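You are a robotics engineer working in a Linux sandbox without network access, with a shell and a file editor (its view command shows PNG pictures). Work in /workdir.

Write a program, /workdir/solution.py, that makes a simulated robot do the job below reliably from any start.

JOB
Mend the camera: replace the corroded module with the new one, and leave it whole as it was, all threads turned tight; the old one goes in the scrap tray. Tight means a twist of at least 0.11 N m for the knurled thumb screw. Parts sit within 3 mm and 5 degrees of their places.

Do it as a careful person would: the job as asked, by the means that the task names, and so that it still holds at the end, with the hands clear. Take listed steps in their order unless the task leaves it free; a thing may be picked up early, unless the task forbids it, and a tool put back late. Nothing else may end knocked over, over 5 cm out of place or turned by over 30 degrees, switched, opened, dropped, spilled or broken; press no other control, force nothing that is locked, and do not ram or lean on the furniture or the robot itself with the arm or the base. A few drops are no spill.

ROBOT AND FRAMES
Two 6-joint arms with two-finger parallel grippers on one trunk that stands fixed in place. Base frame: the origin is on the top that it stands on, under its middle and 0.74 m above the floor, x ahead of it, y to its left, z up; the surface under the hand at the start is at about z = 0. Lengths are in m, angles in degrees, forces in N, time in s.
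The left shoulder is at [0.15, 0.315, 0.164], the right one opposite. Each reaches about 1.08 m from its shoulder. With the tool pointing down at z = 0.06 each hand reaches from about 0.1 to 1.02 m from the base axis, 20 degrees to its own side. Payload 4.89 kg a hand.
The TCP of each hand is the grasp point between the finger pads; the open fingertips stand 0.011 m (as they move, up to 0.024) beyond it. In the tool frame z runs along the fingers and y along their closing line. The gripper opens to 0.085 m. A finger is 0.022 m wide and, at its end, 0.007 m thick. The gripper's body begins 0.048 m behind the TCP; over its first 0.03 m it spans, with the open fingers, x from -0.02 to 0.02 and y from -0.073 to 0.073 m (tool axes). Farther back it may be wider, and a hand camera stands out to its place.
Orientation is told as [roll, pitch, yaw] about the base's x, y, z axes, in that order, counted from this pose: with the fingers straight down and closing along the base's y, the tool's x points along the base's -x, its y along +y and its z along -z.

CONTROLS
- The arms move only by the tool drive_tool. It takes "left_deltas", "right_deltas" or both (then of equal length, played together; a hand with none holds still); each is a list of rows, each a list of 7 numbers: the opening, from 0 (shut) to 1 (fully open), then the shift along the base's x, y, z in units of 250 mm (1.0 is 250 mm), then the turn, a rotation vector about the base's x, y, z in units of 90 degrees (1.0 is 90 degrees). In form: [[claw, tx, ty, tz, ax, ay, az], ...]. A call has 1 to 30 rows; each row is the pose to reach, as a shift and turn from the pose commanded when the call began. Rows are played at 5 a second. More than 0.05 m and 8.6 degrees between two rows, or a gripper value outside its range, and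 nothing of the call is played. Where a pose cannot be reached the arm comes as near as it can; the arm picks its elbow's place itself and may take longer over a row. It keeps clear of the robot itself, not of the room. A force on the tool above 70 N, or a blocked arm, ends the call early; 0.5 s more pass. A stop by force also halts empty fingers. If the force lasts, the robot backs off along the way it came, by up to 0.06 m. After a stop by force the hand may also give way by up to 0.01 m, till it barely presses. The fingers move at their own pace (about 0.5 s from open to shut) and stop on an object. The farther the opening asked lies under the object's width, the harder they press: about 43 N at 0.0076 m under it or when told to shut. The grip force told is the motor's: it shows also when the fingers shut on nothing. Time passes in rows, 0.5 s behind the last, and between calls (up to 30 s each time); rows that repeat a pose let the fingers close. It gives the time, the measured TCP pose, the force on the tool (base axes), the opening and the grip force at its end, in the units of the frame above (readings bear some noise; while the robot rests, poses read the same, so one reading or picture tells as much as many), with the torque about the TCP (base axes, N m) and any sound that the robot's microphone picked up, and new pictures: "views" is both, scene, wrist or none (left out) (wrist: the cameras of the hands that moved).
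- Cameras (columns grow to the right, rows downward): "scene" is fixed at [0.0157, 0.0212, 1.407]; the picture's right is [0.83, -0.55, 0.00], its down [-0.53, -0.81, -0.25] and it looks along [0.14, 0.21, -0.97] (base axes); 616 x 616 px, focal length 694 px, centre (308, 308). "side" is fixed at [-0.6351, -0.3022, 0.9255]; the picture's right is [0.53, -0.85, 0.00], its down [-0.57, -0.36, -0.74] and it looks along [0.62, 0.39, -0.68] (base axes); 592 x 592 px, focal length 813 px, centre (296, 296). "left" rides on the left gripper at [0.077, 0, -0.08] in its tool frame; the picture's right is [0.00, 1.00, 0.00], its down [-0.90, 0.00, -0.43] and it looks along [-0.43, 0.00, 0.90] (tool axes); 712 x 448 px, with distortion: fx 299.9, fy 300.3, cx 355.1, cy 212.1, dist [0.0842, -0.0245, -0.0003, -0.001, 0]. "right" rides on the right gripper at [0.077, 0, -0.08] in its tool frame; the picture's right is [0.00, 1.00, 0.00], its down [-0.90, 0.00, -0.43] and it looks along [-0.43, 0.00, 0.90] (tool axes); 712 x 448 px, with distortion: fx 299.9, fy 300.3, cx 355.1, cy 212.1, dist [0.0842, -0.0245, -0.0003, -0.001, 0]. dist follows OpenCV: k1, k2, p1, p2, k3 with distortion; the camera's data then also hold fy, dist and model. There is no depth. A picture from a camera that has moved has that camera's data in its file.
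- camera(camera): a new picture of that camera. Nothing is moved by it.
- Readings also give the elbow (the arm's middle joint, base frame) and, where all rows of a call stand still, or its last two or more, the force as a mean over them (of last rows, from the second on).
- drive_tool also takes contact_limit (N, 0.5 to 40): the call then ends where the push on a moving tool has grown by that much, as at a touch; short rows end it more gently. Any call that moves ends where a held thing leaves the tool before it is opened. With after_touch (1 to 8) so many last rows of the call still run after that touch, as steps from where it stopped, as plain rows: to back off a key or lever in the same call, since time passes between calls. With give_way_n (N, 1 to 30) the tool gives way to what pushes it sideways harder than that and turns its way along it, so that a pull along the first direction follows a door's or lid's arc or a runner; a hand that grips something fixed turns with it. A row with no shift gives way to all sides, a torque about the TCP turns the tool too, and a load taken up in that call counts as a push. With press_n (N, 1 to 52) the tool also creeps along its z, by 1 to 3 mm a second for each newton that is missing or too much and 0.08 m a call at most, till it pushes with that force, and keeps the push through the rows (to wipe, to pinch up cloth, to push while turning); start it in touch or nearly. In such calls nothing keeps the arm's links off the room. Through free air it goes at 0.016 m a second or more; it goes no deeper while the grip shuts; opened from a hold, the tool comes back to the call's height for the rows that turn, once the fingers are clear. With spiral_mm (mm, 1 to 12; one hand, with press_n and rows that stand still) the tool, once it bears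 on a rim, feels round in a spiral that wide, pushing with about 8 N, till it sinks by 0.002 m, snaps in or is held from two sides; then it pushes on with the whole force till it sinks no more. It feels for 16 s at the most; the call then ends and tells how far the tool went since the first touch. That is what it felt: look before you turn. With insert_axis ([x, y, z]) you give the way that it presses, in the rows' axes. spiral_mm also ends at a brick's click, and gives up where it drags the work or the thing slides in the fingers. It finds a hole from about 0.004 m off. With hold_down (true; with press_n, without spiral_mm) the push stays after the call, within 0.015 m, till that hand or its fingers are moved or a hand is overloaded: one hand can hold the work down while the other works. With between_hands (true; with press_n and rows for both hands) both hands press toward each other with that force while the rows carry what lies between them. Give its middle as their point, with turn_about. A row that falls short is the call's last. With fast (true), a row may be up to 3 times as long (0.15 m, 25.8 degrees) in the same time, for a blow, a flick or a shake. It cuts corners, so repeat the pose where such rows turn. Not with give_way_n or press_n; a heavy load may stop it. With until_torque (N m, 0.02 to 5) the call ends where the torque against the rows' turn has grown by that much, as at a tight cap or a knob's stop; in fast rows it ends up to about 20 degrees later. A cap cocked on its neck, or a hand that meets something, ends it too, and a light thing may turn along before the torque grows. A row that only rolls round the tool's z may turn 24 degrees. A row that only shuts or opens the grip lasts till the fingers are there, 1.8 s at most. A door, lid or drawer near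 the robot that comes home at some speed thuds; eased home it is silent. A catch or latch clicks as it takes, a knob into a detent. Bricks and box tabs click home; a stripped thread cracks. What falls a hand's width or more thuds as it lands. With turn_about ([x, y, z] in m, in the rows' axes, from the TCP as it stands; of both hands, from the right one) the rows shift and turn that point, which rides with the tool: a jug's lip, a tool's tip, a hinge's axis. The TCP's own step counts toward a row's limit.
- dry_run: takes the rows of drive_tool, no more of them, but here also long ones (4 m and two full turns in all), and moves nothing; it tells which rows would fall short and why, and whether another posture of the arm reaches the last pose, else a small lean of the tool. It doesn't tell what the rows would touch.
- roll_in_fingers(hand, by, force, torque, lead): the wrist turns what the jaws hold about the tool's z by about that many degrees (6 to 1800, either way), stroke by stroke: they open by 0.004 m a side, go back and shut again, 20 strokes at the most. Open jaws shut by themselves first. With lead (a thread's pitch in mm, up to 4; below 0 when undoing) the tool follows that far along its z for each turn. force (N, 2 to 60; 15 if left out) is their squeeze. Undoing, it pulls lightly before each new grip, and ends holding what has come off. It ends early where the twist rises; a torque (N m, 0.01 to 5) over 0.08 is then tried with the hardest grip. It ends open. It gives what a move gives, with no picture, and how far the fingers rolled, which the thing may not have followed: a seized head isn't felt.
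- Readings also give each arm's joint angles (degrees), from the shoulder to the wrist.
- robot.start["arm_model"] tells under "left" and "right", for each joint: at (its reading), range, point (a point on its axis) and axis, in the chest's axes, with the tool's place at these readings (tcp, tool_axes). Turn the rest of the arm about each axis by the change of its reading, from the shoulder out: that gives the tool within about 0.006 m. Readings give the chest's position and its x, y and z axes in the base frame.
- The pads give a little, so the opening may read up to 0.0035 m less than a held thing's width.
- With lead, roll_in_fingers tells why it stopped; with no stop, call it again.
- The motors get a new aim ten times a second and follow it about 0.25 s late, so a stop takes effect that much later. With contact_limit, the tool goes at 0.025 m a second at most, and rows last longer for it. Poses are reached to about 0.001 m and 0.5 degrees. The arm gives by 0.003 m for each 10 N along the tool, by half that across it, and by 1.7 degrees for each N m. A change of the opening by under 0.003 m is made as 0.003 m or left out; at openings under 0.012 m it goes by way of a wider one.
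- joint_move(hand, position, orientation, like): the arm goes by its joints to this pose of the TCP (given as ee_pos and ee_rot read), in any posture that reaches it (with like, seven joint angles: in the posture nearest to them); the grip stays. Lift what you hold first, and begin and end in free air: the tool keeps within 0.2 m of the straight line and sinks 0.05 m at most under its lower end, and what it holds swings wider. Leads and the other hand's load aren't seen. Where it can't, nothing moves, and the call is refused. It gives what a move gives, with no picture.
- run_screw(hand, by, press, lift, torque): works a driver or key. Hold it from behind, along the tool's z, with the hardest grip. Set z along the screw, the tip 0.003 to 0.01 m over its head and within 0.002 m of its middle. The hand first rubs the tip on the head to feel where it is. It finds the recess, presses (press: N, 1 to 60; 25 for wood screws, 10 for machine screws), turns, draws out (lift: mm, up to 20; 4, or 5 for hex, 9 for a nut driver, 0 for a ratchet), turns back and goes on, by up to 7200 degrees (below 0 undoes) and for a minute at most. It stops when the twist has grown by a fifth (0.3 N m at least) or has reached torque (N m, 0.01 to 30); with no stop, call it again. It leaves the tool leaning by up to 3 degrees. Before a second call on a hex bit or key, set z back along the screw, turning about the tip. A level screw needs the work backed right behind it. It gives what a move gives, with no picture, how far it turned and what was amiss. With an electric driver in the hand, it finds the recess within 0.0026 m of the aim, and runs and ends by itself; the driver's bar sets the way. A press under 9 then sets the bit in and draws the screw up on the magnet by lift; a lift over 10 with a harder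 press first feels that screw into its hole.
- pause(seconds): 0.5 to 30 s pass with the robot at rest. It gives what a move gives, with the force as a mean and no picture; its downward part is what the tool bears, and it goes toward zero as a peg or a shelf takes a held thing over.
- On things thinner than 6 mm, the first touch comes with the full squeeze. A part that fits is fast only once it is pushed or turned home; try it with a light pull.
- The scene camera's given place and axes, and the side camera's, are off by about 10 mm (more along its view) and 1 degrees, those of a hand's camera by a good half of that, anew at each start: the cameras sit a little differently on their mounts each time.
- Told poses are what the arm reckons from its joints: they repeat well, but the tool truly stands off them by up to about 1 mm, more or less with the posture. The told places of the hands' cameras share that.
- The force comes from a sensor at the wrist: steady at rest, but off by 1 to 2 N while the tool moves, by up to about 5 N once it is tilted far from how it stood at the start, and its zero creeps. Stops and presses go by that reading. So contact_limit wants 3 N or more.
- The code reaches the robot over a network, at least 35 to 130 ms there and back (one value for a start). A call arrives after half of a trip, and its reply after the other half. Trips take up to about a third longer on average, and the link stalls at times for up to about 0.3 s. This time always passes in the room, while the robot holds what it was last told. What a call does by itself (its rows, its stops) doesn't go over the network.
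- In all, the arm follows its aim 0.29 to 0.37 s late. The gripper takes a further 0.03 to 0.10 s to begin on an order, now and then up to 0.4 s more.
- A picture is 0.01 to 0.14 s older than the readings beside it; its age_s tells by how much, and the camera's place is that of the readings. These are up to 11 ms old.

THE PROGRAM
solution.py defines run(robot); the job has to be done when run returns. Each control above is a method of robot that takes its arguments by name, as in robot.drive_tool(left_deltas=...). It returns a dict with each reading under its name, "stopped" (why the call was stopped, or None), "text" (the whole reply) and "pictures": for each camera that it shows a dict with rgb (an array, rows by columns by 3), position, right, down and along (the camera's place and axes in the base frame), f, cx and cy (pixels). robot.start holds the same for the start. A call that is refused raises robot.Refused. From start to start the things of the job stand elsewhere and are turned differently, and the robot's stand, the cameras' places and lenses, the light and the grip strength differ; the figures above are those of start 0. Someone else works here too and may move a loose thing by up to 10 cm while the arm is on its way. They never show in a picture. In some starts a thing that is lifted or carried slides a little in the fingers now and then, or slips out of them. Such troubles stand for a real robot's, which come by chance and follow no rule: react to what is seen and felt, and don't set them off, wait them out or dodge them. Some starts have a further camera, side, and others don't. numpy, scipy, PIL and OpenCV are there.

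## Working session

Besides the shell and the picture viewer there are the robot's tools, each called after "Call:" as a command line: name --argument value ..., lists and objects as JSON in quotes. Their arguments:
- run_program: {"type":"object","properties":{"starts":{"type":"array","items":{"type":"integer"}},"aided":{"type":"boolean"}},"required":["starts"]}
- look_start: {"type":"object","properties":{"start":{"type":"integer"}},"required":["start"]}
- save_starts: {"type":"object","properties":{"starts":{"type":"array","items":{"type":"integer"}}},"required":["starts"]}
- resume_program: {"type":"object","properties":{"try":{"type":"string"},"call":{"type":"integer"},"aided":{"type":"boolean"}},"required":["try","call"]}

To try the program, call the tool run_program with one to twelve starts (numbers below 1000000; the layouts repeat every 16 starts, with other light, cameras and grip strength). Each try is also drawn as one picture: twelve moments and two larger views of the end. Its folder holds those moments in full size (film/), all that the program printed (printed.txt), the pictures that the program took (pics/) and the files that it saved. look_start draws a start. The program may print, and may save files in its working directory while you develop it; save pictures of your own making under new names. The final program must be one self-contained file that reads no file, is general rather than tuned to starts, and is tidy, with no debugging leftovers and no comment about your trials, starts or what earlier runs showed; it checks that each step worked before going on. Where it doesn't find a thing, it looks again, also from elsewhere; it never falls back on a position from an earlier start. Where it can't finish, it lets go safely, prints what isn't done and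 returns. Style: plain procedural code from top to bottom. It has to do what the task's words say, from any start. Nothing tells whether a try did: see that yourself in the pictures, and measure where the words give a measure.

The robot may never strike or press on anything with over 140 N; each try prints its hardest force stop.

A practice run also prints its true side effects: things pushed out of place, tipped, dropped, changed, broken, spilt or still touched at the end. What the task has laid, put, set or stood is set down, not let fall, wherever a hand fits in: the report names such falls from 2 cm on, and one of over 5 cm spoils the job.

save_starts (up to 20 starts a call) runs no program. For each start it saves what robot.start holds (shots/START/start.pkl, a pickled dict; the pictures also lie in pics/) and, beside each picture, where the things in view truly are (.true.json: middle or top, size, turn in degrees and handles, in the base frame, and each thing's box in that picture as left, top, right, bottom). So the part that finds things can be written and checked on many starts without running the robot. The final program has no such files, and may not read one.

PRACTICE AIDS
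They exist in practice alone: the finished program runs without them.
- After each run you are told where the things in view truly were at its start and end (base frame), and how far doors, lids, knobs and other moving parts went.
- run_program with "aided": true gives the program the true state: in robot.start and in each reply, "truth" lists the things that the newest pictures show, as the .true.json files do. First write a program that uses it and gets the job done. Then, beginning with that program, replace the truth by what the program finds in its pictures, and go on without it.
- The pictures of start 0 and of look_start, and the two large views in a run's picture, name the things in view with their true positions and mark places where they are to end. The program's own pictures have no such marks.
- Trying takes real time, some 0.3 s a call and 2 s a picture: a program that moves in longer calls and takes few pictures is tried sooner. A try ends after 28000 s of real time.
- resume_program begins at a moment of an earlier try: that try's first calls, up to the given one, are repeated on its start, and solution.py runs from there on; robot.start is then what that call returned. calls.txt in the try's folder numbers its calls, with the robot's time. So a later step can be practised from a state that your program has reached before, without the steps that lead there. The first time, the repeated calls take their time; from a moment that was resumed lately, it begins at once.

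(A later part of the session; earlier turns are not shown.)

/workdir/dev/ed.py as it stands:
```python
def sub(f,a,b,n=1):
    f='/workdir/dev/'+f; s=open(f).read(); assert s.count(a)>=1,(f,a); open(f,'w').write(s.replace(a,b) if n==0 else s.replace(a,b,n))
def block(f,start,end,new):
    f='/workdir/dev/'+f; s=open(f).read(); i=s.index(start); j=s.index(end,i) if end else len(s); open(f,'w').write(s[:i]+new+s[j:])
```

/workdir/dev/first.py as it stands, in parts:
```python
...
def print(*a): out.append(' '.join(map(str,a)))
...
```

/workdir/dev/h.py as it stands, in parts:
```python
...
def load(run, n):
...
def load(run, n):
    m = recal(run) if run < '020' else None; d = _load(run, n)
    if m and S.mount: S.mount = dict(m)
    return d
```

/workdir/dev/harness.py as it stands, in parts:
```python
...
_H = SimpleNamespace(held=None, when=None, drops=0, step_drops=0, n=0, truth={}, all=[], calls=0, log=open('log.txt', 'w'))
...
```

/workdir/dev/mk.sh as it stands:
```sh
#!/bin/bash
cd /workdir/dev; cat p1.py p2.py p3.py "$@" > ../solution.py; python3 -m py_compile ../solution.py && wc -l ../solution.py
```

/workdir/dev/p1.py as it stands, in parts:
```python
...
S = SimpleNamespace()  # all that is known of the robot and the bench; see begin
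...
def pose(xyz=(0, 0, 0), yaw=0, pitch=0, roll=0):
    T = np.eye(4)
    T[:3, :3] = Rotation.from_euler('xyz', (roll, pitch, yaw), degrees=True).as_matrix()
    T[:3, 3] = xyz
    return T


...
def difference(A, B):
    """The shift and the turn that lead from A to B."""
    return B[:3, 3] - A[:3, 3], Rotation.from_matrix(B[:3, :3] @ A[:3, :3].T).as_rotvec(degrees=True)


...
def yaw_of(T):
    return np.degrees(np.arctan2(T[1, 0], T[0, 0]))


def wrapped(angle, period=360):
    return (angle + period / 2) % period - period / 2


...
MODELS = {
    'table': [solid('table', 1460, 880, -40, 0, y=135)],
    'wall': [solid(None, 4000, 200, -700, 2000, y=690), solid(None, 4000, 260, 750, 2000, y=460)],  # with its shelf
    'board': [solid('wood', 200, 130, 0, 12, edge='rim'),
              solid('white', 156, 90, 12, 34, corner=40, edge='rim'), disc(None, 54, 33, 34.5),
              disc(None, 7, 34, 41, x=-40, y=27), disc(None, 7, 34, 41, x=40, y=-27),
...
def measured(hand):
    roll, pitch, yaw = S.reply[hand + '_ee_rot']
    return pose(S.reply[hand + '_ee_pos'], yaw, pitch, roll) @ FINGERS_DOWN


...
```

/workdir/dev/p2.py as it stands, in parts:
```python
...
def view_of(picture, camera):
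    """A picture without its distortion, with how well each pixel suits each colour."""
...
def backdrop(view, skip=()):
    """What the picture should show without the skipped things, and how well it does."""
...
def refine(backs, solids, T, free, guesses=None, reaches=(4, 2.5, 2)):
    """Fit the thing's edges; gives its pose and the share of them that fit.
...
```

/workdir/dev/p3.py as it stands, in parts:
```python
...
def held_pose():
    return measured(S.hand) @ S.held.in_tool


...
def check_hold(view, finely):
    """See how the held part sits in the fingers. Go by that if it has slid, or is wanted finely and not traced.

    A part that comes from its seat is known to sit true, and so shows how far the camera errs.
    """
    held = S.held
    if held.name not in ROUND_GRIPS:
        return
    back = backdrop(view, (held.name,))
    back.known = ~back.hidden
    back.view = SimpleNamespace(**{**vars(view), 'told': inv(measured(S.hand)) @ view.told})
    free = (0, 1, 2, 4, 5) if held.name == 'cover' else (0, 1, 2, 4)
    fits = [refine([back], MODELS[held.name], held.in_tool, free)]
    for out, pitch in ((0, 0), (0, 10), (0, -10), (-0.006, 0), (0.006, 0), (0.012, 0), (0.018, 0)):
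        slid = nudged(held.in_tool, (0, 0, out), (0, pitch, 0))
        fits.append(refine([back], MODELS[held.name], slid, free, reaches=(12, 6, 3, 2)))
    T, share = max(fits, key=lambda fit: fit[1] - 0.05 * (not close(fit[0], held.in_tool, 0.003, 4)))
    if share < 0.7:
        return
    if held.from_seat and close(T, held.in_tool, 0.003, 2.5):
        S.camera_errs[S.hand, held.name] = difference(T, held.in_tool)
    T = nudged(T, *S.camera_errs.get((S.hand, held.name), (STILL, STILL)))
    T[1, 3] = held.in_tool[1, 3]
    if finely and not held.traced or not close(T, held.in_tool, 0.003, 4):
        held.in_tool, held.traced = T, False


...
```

View /tmp/o.png

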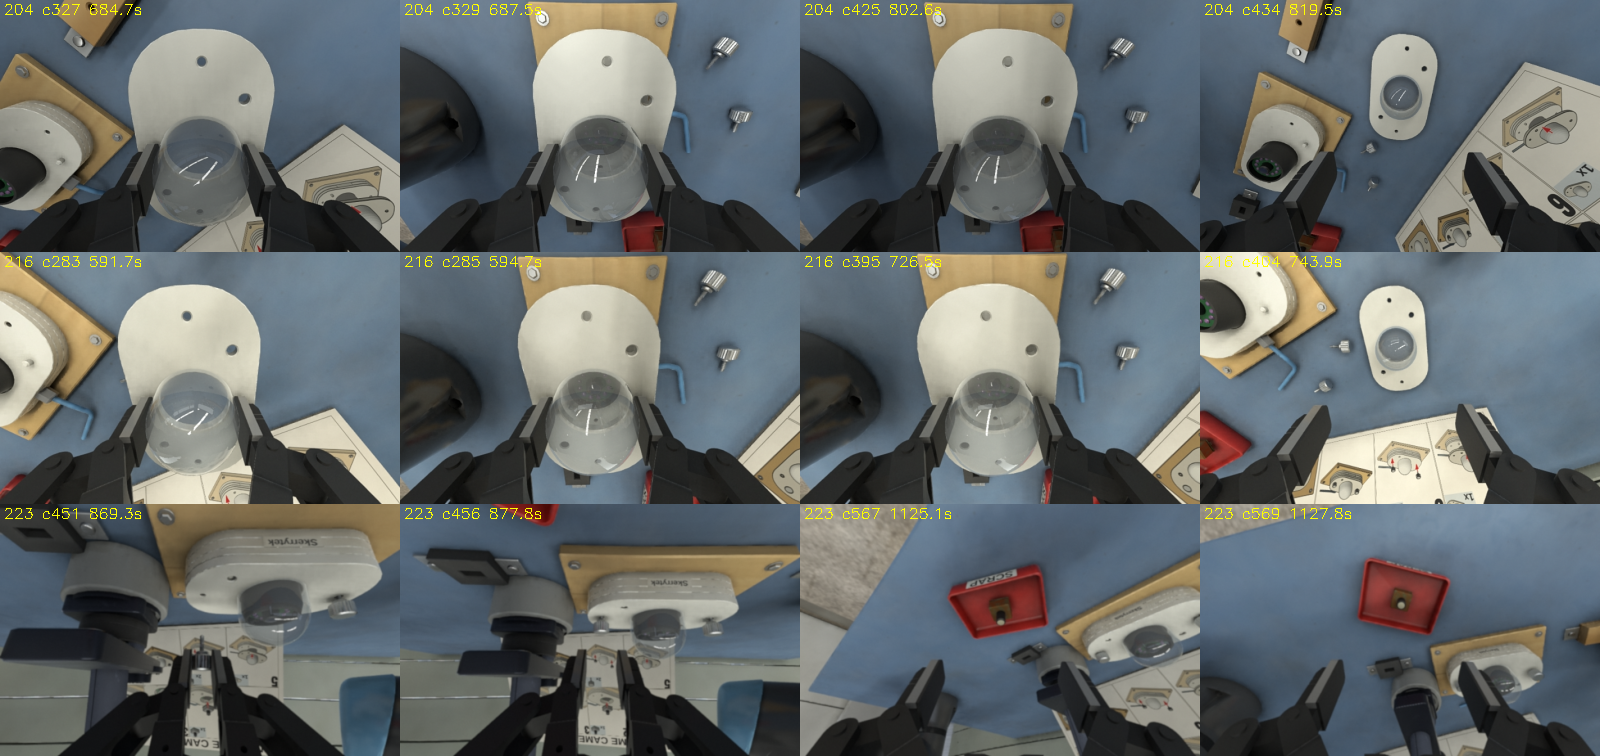

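```bash
cd /workdir; cat > /tmp/cov.py <<'EOF'
exec(open('/workdir/dev/h.py').read())
def meas(view):
    held=S.held; back = backdrop(view, (held.name,)); back.known = ~back.hidden
    back.view = SimpleNamespace(**{**vars(view), 'told': inv(measured(S.hand)) @ view.told})
    T,share=refine([back], MODELS['cover'], held.in_tool, (0,1,2,4,5), reaches=(12,6,3,2))
    s,t=difference(held.in_tool,T); return np.r_[s*1000,t,share]
def holds(run):
    L=open('/workdir/runs/%s/log.txt'%run).read().split('\n')
    return [int(l.split('pic v')[1][:3]) for l,nx in zip(L,L[1:]) if 'pic v' in l and nx.startswith('  HOLD cover')]
np.set_printoptions(precision=1,suppress=True)
for run,other_,nums in (('060_start204','058_start204',(327,329,425)),('060_start216','059_start216',(283,285,395))):
    d=load(run,holds(run)[0]); print(run,'aided first',meas(d['view']))
    calls=[l.split() for l in open('/workdir/runs/%s/calls.txt'%other_)]; cams=[int(c[0]) for c in calls if c[-1]=='camera']
    fs=[f for f in sorted(glob.glob('/workdir/runs/%s/pics/*.png'%other_)) if not f.split('/')[-1].startswith('000')]
    for c,f in zip(cams,fs):
        if c in nums or 105<c<150:
            d['pic']['rgb']=cv2.imread(f)[...,::-1].copy(); m=meas(view_of(d['pic'],d['cam']))
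            if m[6]>0.6: print('  ',other_,c,m)
out=[]
for run in sorted(r.split('/')[-1] for r in glob.glob('/workdir/runs/05[45]_*')+glob.glob('/workdir/runs/060_*')):
    try: ns=holds(run)
    except: continue
    ms=[]
    for n in ns:
        d=load(run,n); m=meas(d['view']); t=d['T']['dome cover']
        ms.append('%.1f(%.0f)'%(m[5],-wrapped(t['yaw']-yaw_of(held_pose()),180)))
    print(run[-3:],*ms,end=' | ')
EOF
python3 /tmp/cov.py
```

```text
060_start204 aided first [ 0.9  0.1 -1.1 -0.  -0.1 -0.2  1. ]
   058_start204 130 [ 0.8  0.2 -1.4  0.  -0.3 -0.   1. ]
   058_start204 327 [ 0.3  0.2 -1.6  0.  -0.8  0.   1. ]
   058_start204 329 [ 0.2  0.1  0.5  0.  -0.9  3.2  0.9]
   058_start204 425 [ 0.4  0.1 -0.   0.   0.4  3.5  1. ]
060_start216 aided first [ 0.8  0.7  1.6  0.  -0.5 -0.9  1. ]
   059_start216 130 [ 0.4  0.7  1.1 -0.  -0.4 -2.3  1. ]
   059_start216 283 [ 0.4  0.7 -1.8 -0.  -0.3 -2.5  1. ]
   059_start216 285 [ 0.4  0.7 -1.9 -0.  -0.4 -2.6  0.9]
   059_start216 395 [ 0.5  0.6 -2.6 -0.  -1.  -2.9  0.9]
176 -0.3(-0) -0.2(-0) -0.3(0) | 177 0.1(0) -0.1(0) -0.2(0) | 178 -0.1(0) -0.3(-0) 0.0(0) | 179 -0.3(-0) -0.2(-0) -0.2(-0) | 180 -0.3(0) -0.2(0) -0.2(-0) | 181 -0.2(0) -0.0(0) 0.0(0) | 182 -0.3(-0) -0.4(-0) -0.1(-0) | 183 -0.2(-0) -0.0(-1) -0.1(-0) | 188 -0.1(-0) 0.0(0) 0.0(0) | 189 -0.4(0) -0.3(0) -0.2(0) | 190 0.1(0) 0.2(0) 0.1(0) | 191 -3.0(-3) -0.3(0) -0.1(-0) | 184 -0.1(-0) -0.2(-0) -0.2(-0) | 185 0.1(0) 0.0(0) -0.1(0) | 186 0.4(0) -0.1(0) 0.0(0) | 187 -0.5(-0) -0.4(-0) -0.1(-0) | 191 -0.2(-0) 0.0(-0) -0.2(-0) | 192 -0.1(0) -0.2(0) -0.3(0) | 193 -0.1(-0) 0.1(0) 0.2(0) | 195 -0.0(0) -0.3(0) -0.4(-0) | 196 -0.3(-0) -0.4(-0) -0.4(-0) | 197 -0.0(-0) 0.3(-0) 0.4(0) | 198 -0.2(-0) 0.0(-0) -0.2(-0) | 204 -0.2(0) -0.1(0) -0.2(0) | 209 -0.1(-0) 0.1(0) 0.2(0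) | 216 -0.9(-1) -1.1(-1) -1.0(-1) -0.2(0) -0.2(0) | 223 0.1(0) -0.1(0) -0.3(0) | 
```

```bash
cd /workdir/dev; python3 - <<'EOF'
exec(open('ed.py').read())
sub('p3.py','''    if share < 0.7:
        return
''','''    if share < 0.7:
        return
    spin = yaw_of(inv(held.in_tool) @ T)
    if abs(spin) > 0.8:  # the dome can roll between the pads, and the cover's pins allow for little of that
        held.in_tool = held.in_tool @ pose(yaw=spin)
''')
EOF
cat > spin.py <<'EOF'
_pick = pick
def pick(name, grip):
    _pick(name, grip)
    if name == 'cover':
        by = _H.rng.choice([-1, 1]) * _H.rng.uniform(1.5, 3.8)
        S.held.in_tool = S.held.in_tool @ pose(yaw=by); print('  SPUN %.1f' % by)
EOF
grep -n -A28 "^def check_hold" p3.py; cd ..; dev/mk.sh harness.py spin.py
```

```text
884:def check_hold(view, finely):
885-    """See how the held part sits in the fingers. Go by that if it has slid, or is wanted finely and not traced.
886-
887-    A part that comes from its seat is known to sit true, and so shows how far the camera errs.
888-    """
889-    held = S.held
890-    if held.name not in ROUND_GRIPS:
891-        return
892-    back = backdrop(view, (held.name,))
893-    back.known = ~back.hidden
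894-    back.view = SimpleNamespace(**{**vars(view), 'told': inv(measured(S.hand)) @ view.told})
895-    free = (0, 1, 2, 4, 5) if held.name == 'cover' else (0, 1, 2, 4)
896-    fits = [refine([back], MODELS[held.name], held.in_tool, free)]
897-    for out, pitch in ((0, 0), (0, 10), (0, -10), (-0.006, 0), (0.006, 0), (0.012, 0), (0.018, 0)):
898-        slid = nudged(held.in_tool, (0, 0, out), (0, pitch, 0))
899-        fits.append(refine([back], MODELS[held.name], slid, free, reaches=(12, 6, 3, 2)))
900-    T, share = max(fits, key=lambda fit: fit[1] - 0.05 * (not close(fit[0], held.in_tool, 0.003, 4)))
901-    if share < 0.7:
902-        return
903-    spin = yaw_of(inv(held.in_tool) @ T)
904-    if abs(spin) > 0.8:  # the dome can roll between the pads, and the cover's pins allow for little of that
905-        held.in_tool = held.in_tool @ pose(yaw=spin)
906-    if held.from_seat and close(T, held.in_tool, 0.003, 2.5):
907-        S.camera_errs[S.hand, held.name] = difference(T, held.in_tool)
908-    T = nudged(T, *S.camera_errs.get((S.hand, held.name), (STILL, STILL)))
909-    T[1, 3] = held.in_tool[1, 3]
910-    if finely and not held.traced or not close(T, held.in_tool, 0.003, 4):
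911-        held.in_tool, held.traced = T, False
912-
2067 ../solution.py
```

Call:
run_program --starts '[200,203,207]' --aided true

```text
start 200: the program ran to its end; ended at 873 s after 413 calls; force stops 0; side effects: none; picture: runs/061_start200/film.png
truly, at the start (base frame, m): infrared lamp ring middle [0.19, -0.235, 0.053], turned -45.0 degrees; lens shroud middle [0.19, -0.235, 0.046], turned -45.0 degrees; dome cover middle [0.19, -0.235, 0.062], turned -45.0 degrees; new module middle [0.162, -0.467, 0.015], turned 56.0 degrees; knurled thumb screw middle [0.146, -0.191, 0.043], turned -45.0 degrees; knurled thumb screw middle [0.233, -0.279, 0.043], turned -45.0 degrees; corroded module middle [0.19, -0.235, 0.045], turned -45.0 degrees; scrap top [0.464, -0.325, 0.004], turned -44.0 degrees; leaflet middle [0.448, 0.015, 0.133], turned -61.0 degrees; scrap tray middle [0.464, -0.325, 0.013], turned -44.0 degrees
truly, at the end (base frame, m): infrared lamp ring middle [0.19, -0.234, 0.053], turned -45.0 degrees; lens shroud middle [0.189, -0.235, 0.046], turned -44.0 degrees; dome cover middle [0.19, -0.235, 0.062], turned -45.0 degrees; new module middle [0.19, -0.235, 0.045], turned -45.0 degrees; knurled thumb screw middle [0.146, -0.191, 0.043], turned 81.0 degrees; knurled thumb screw middle [0.233, -0.279, 0.043], turned 83.0 degrees; corroded module middle [0.464, -0.324, 0.025], turned -75.0 degrees; scrap top [0.464, -0.325, 0.004], turned -44.0 degrees; scrap tray middle [0.464, -0.325, 0.013], turned -44.0 degrees; leaflet middle [0.448, 0.015, 0.133], turned -61.0 degrees
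The right thumb screw is tightened to 0.18 N m.
The left thumb screw is tightened to 0.18 N m.
The camera is mended.

start 203: the program ran to its end; ended at 1205 s after 599 calls; force stops 0; side effects: none; picture: runs/061_start203/film.png
truly, at the start (base frame, m): infrared lamp ring middle [0.225, 0.27, 0.053], turned -135.0 degrees; lens shroud middle [0.225, 0.27, 0.046], turned -135.0 degrees; dome cover middle [0.225, 0.27, 0.062], turned -135.0 degrees; new module middle [0.102, 0.094, 0.015], turned 134.0 degrees; knurled thumb screw middle [0.269, 0.314, 0.043], turned -135.0 degrees; knurled thumb screw middle [0.181, 0.226, 0.043], turned -135.0 degrees; corroded module middle [0.225, 0.27, 0.045], turned -135.0 degrees; scrap top [0.182, -0.032, 0.004], turned -156.0 degrees; leaflet middle [0.524, 0.203, 0.133], turned -118.0 degrees; scrap tray middle [0.182, -0.032, 0.013], turned -156.0 degrees
truly, at the end (base frame, m): infrared lamp ring middle [0.225, 0.27, 0.053], turned -135.0 degrees; lens shroud middle [0.225, 0.27, 0.046], turned -135.0 degrees; dome cover middle [0.225, 0.27, 0.062], turned -135.0 degrees; new module middle [0.225, 0.27, 0.045], turned -135.0 degrees; knurled thumb screw middle [0.269, 0.314, 0.043], turned 86.0 degrees; knurled thumb screw middle [0.181, 0.226, 0.043], turned 19.0 degrees; corroded module middle [0.183, -0.034, 0.025], turned 135.0 degrees; scrap top [0.182, -0.032, 0.004], turned -156.0 degrees; scrap tray middle [0.182, -0.032, 0.013], turned -156.0 degrees; leaflet middle [0.524, 0.203, 0.133], turned -118.0 degrees
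Mishap: the plug of the new module is not home
Mishap: the fingers missed the left thumb screw
The right thumb screw is tightened to 0.18 N m.
The left thumb screw is tightened to 0.18 N m.
The camera is mended.

start 207: the program ran to its end; ended at 1037 s after 481 calls; force stops 0; side effects: none; picture: runs/061_start207/film.png
truly, at the start (base frame, m): infrared lamp ring middle [0.032, -0.15, 0.053], turned 90.0 degrees; lens shroud middle [0.032, -0.15, 0.046], turned 90.0 degrees; dome cover middle [0.032, -0.15, 0.062], turned 90.0 degrees; new module middle [-0.063, 0.101, 0.015], turned 125.0 degrees; knurled thumb screw middle [0.032, -0.212, 0.043], turned 90.0 degrees; knurled thumb screw middle [0.032, -0.088, 0.043], turned 90.0 degrees; corroded module middle [0.032, -0.15, 0.045], turned 90.0 degrees; scrap top [0.206, -0.02, 0.004], turned 63.0 degrees
truly, at the end (base frame, m): infrared lamp ring middle [0.032, -0.15, 0.053], turned 90.0 degrees; lens shroud middle [0.032, -0.15, 0.046], turned 91.0 degrees; dome cover middle [0.032, -0.15, 0.062], turned 90.0 degrees; new module middle [0.032, -0.15, 0.045], turned -90.0 degrees; knurled thumb screw middle [0.032, -0.212, 0.043], turned -162.0 degrees; knurled thumb screw middle [0.032, -0.088, 0.043], turned -76.0 degrees; corroded module middle [0.208, -0.019, 0.025], turned 60.0 degrees; scrap top [0.207, -0.02, 0.004], turned 63.0 degrees; scrap tray middle [0.207, -0.02, 0.013], turned 63.0 degrees
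The right thumb screw is tightened to 0.17 N m.
The left thumb screw is tightened to 0.17 N m.
The camera is mended.
```

```bash
cd /workdir; for r in runs/061_*; do echo == $r; grep -E "SPUN|HOLD cover|PRESSED" $r/log.txt | sed 's/was err.*now err/now err/' | cut -c1-150; awk '/STEP 12 /,/STEP 13 /' $r/log.txt | grep -c EASED; done; echo; awk '/STEP 9 /,/STEP 10 /' runs/061_start203/log.txt | grep -E "PLUGGED|EASED|Mishap|PLAN" | cut -c1-140 | head -20
```

```text
== runs/061_start200
  SPUN 3.2
  HOLD cover False traced [0. 0. 0.] [ 0.   0.  -2.8] now err [ 0.7 -0.2  0.3] truth [0.199, -0.032, 0.109] yaw -3.0 tilt 0 own yaw -2.9
  SPUN -3.0
  HOLD cover True traced [0. 0. 0.] [-0.  0.  3.] now err [ 0.  -0.1  0.5] truth [0.2, -0.033, 0.109] yaw 0.0 tilt 0 own yaw -0.0
  HOLD cover False traced [0. 0. 0.] [0. 0. 0.] now err [ 0.   0.  -0.5] truth [0.19, -0.235, 0.11] yaw -45.0 tilt 0 own yaw -45.1
  PRESSED -0.0
1
== runs/061_start203
  SPUN -2.1
  HOLD cover False traced [0. 0. 0.] [ 0.  -0.   2.6] now err [-0.1 -0.3  0.4] truth [0.424, 0.398, 0.109] yaw -133.0 tilt 0 own yaw -132.7
  SPUN -2.0
  HOLD cover True traced [0. 0. 0.] [ 0.  -0.   2.3] now err [ 0.4 -0.4  0.3] truth [0.423, 0.398, 0.109] yaw -135.0 tilt 0 own yaw -134.9
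  HOLD cover False traced [0. 0. 0.] [0. 0. 0.] now err [-0.1  0.3  0.2] truth [0.225, 0.27, 0.109] yaw -135.0 tilt 0 own yaw -134.9
  PRESSED 0.0
1
== runs/061_start207
  SPUN -2.5
  HOLD cover False traced [0. 0. 0.] [0.  0.  2.8] now err [-0.4  0.  -0.3] truth [0.208, 0.133, 0.11] yaw -178.0 tilt 0 own yaw -177.4
  SPUN 2.6
  HOLD cover True traced [0. 0. 0.] [0. 0. 0.] now err [-0.8 -0.1  3.5] truth [0.209, 0.133, 0.106] yaw -178.0 tilt 0 own yaw -177.5
  HOLD cover False  [ 0.1  2.  -2.8] [ 0.4 -0.  -0.7] now err [-0.3  1.7  0.1] truth [0.032, -0.15, 0.107] yaw 89.0 tilt 0 own yaw 89.1
  PRESSED -0.1
1

  PLAN ('new module', 'seat') left lean 90 w 0.013 stage board xy [ 293. -105.   15.] 5.5s
  PLAN ('new module', 'seat') left lean 45 w 0.013 stage board xy [ 293. -105.   21.] 1.8s
  PLAN ('new module', 'seat') left lean 7 w 0.03 seat board xy [ 0. -0. 45.] 0.2s
  EASED 6.1
  PLUGGED 5.8
  EASED 5.7
  PLUGGED 5.5
  EASED 5.5
  PLUGGED 5.3
  EASED 5.4
  PLUGGED 5.2
  EASED 5.1
  PLUGGED 4.9
  EASED 4.7
  PLUGGED -2.4
Mishap: the plug of the new module is not home
  PLAN ('new module', 'seat') left lean 0 w 0.013 seat board xy [ 0. -0. 45.] 0.2s
  EASED 5.8
  PLUGGED 5.3
  EASED 3.7
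```

```bash
cd /workdir && cat dev/mk.sh && dev/mk.sh && wc -l solution.py && for i in 1 2 3; do diff dev/p$i.py bak/p${i}_058.py; done; diff solution.py bak/solution_058.py; grep -n "open(\|truth\|harness\|log\.txt\|imwrite\|\.save(" solution.py; python3 -c "import ast;ast.parse(open('solution.py').read())"
```

```text
#!/bin/bash
cd /workdir/dev; cat p1.py p2.py p3.py "$@" > ../solution.py; python3 -m py_compile ../solution.py && wc -l ../solution.py
1974 ../solution.py
1974 solution.py
903,905d902
<     spin = yaw_of(inv(held.in_tool) @ T)
<     if abs(spin) > 0.8:  # the dome can roll between the pads, and the cover's pins allow for little of that
<         held.in_tool = held.in_tool @ pose(yaw=spin)
1656,1658d1655
<     spin = yaw_of(inv(held.in_tool) @ T)
<     if abs(spin) > 0.8:  # the dome can roll between the pads, and the cover's pins allow for little of that
<         held.in_tool = held.in_tool @ pose(yaw=spin)
```

```bash
cd /workdir && cp solution.py bak/solution_062.py && for i in 1 2 3; do cp dev/p$i.py bak/p${i}_062.py; done; grep -n "def check_hold" solution.py; sed -n '/^def check_hold/,/^def /p' solution.py
```

```text
1637:def check_hold(view, finely):
def check_hold(view, finely):
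    """See how the held part sits in the fingers. Go by that if it has slid, or is wanted finely and not traced.

    A part that comes from its seat is known to sit true, and so shows how far the camera errs.
    """
    held = S.held
    if held.name not in ROUND_GRIPS:
        return
    back = backdrop(view, (held.name,))
    back.known = ~back.hidden
    back.view = SimpleNamespace(**{**vars(view), 'told': inv(measured(S.hand)) @ view.told})
    free = (0, 1, 2, 4, 5) if held.name == 'cover' else (0, 1, 2, 4)
    fits = [refine([back], MODELS[held.name], held.in_tool, free)]
    for out, pitch in ((0, 0), (0, 10), (0, -10), (-0.006, 0), (0.006, 0), (0.012, 0), (0.018, 0)):
        slid = nudged(held.in_tool, (0, 0, out), (0, pitch, 0))
        fits.append(refine([back], MODELS[held.name], slid, free, reaches=(12, 6, 3, 2)))
    T, share = max(fits, key=lambda fit: fit[1] - 0.05 * (not close(fit[0], held.in_tool, 0.003, 4)))
    if share < 0.7:
        return
    spin = yaw_of(inv(held.in_tool) @ T)
    if abs(spin) > 0.8:  # the dome can roll between the pads, and the cover's pins allow for little of that
        held.in_tool = held.in_tool @ pose(yaw=spin)
    if held.from_seat and close(T, held.in_tool, 0.003, 2.5):
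        S.camera_errs[S.hand, held.name] = difference(T, held.in_tool)
    T = nudged(T, *S.camera_errs.get((S.hand, held.name), (STILL, STILL)))
    T[1, 3] = held.in_tool[1, 3]
    if finely and not held.traced or not close(T, held.in_tool, 0.003, 4):
        held.in_tool, held.traced = T, False


def carry_to(goals):
```

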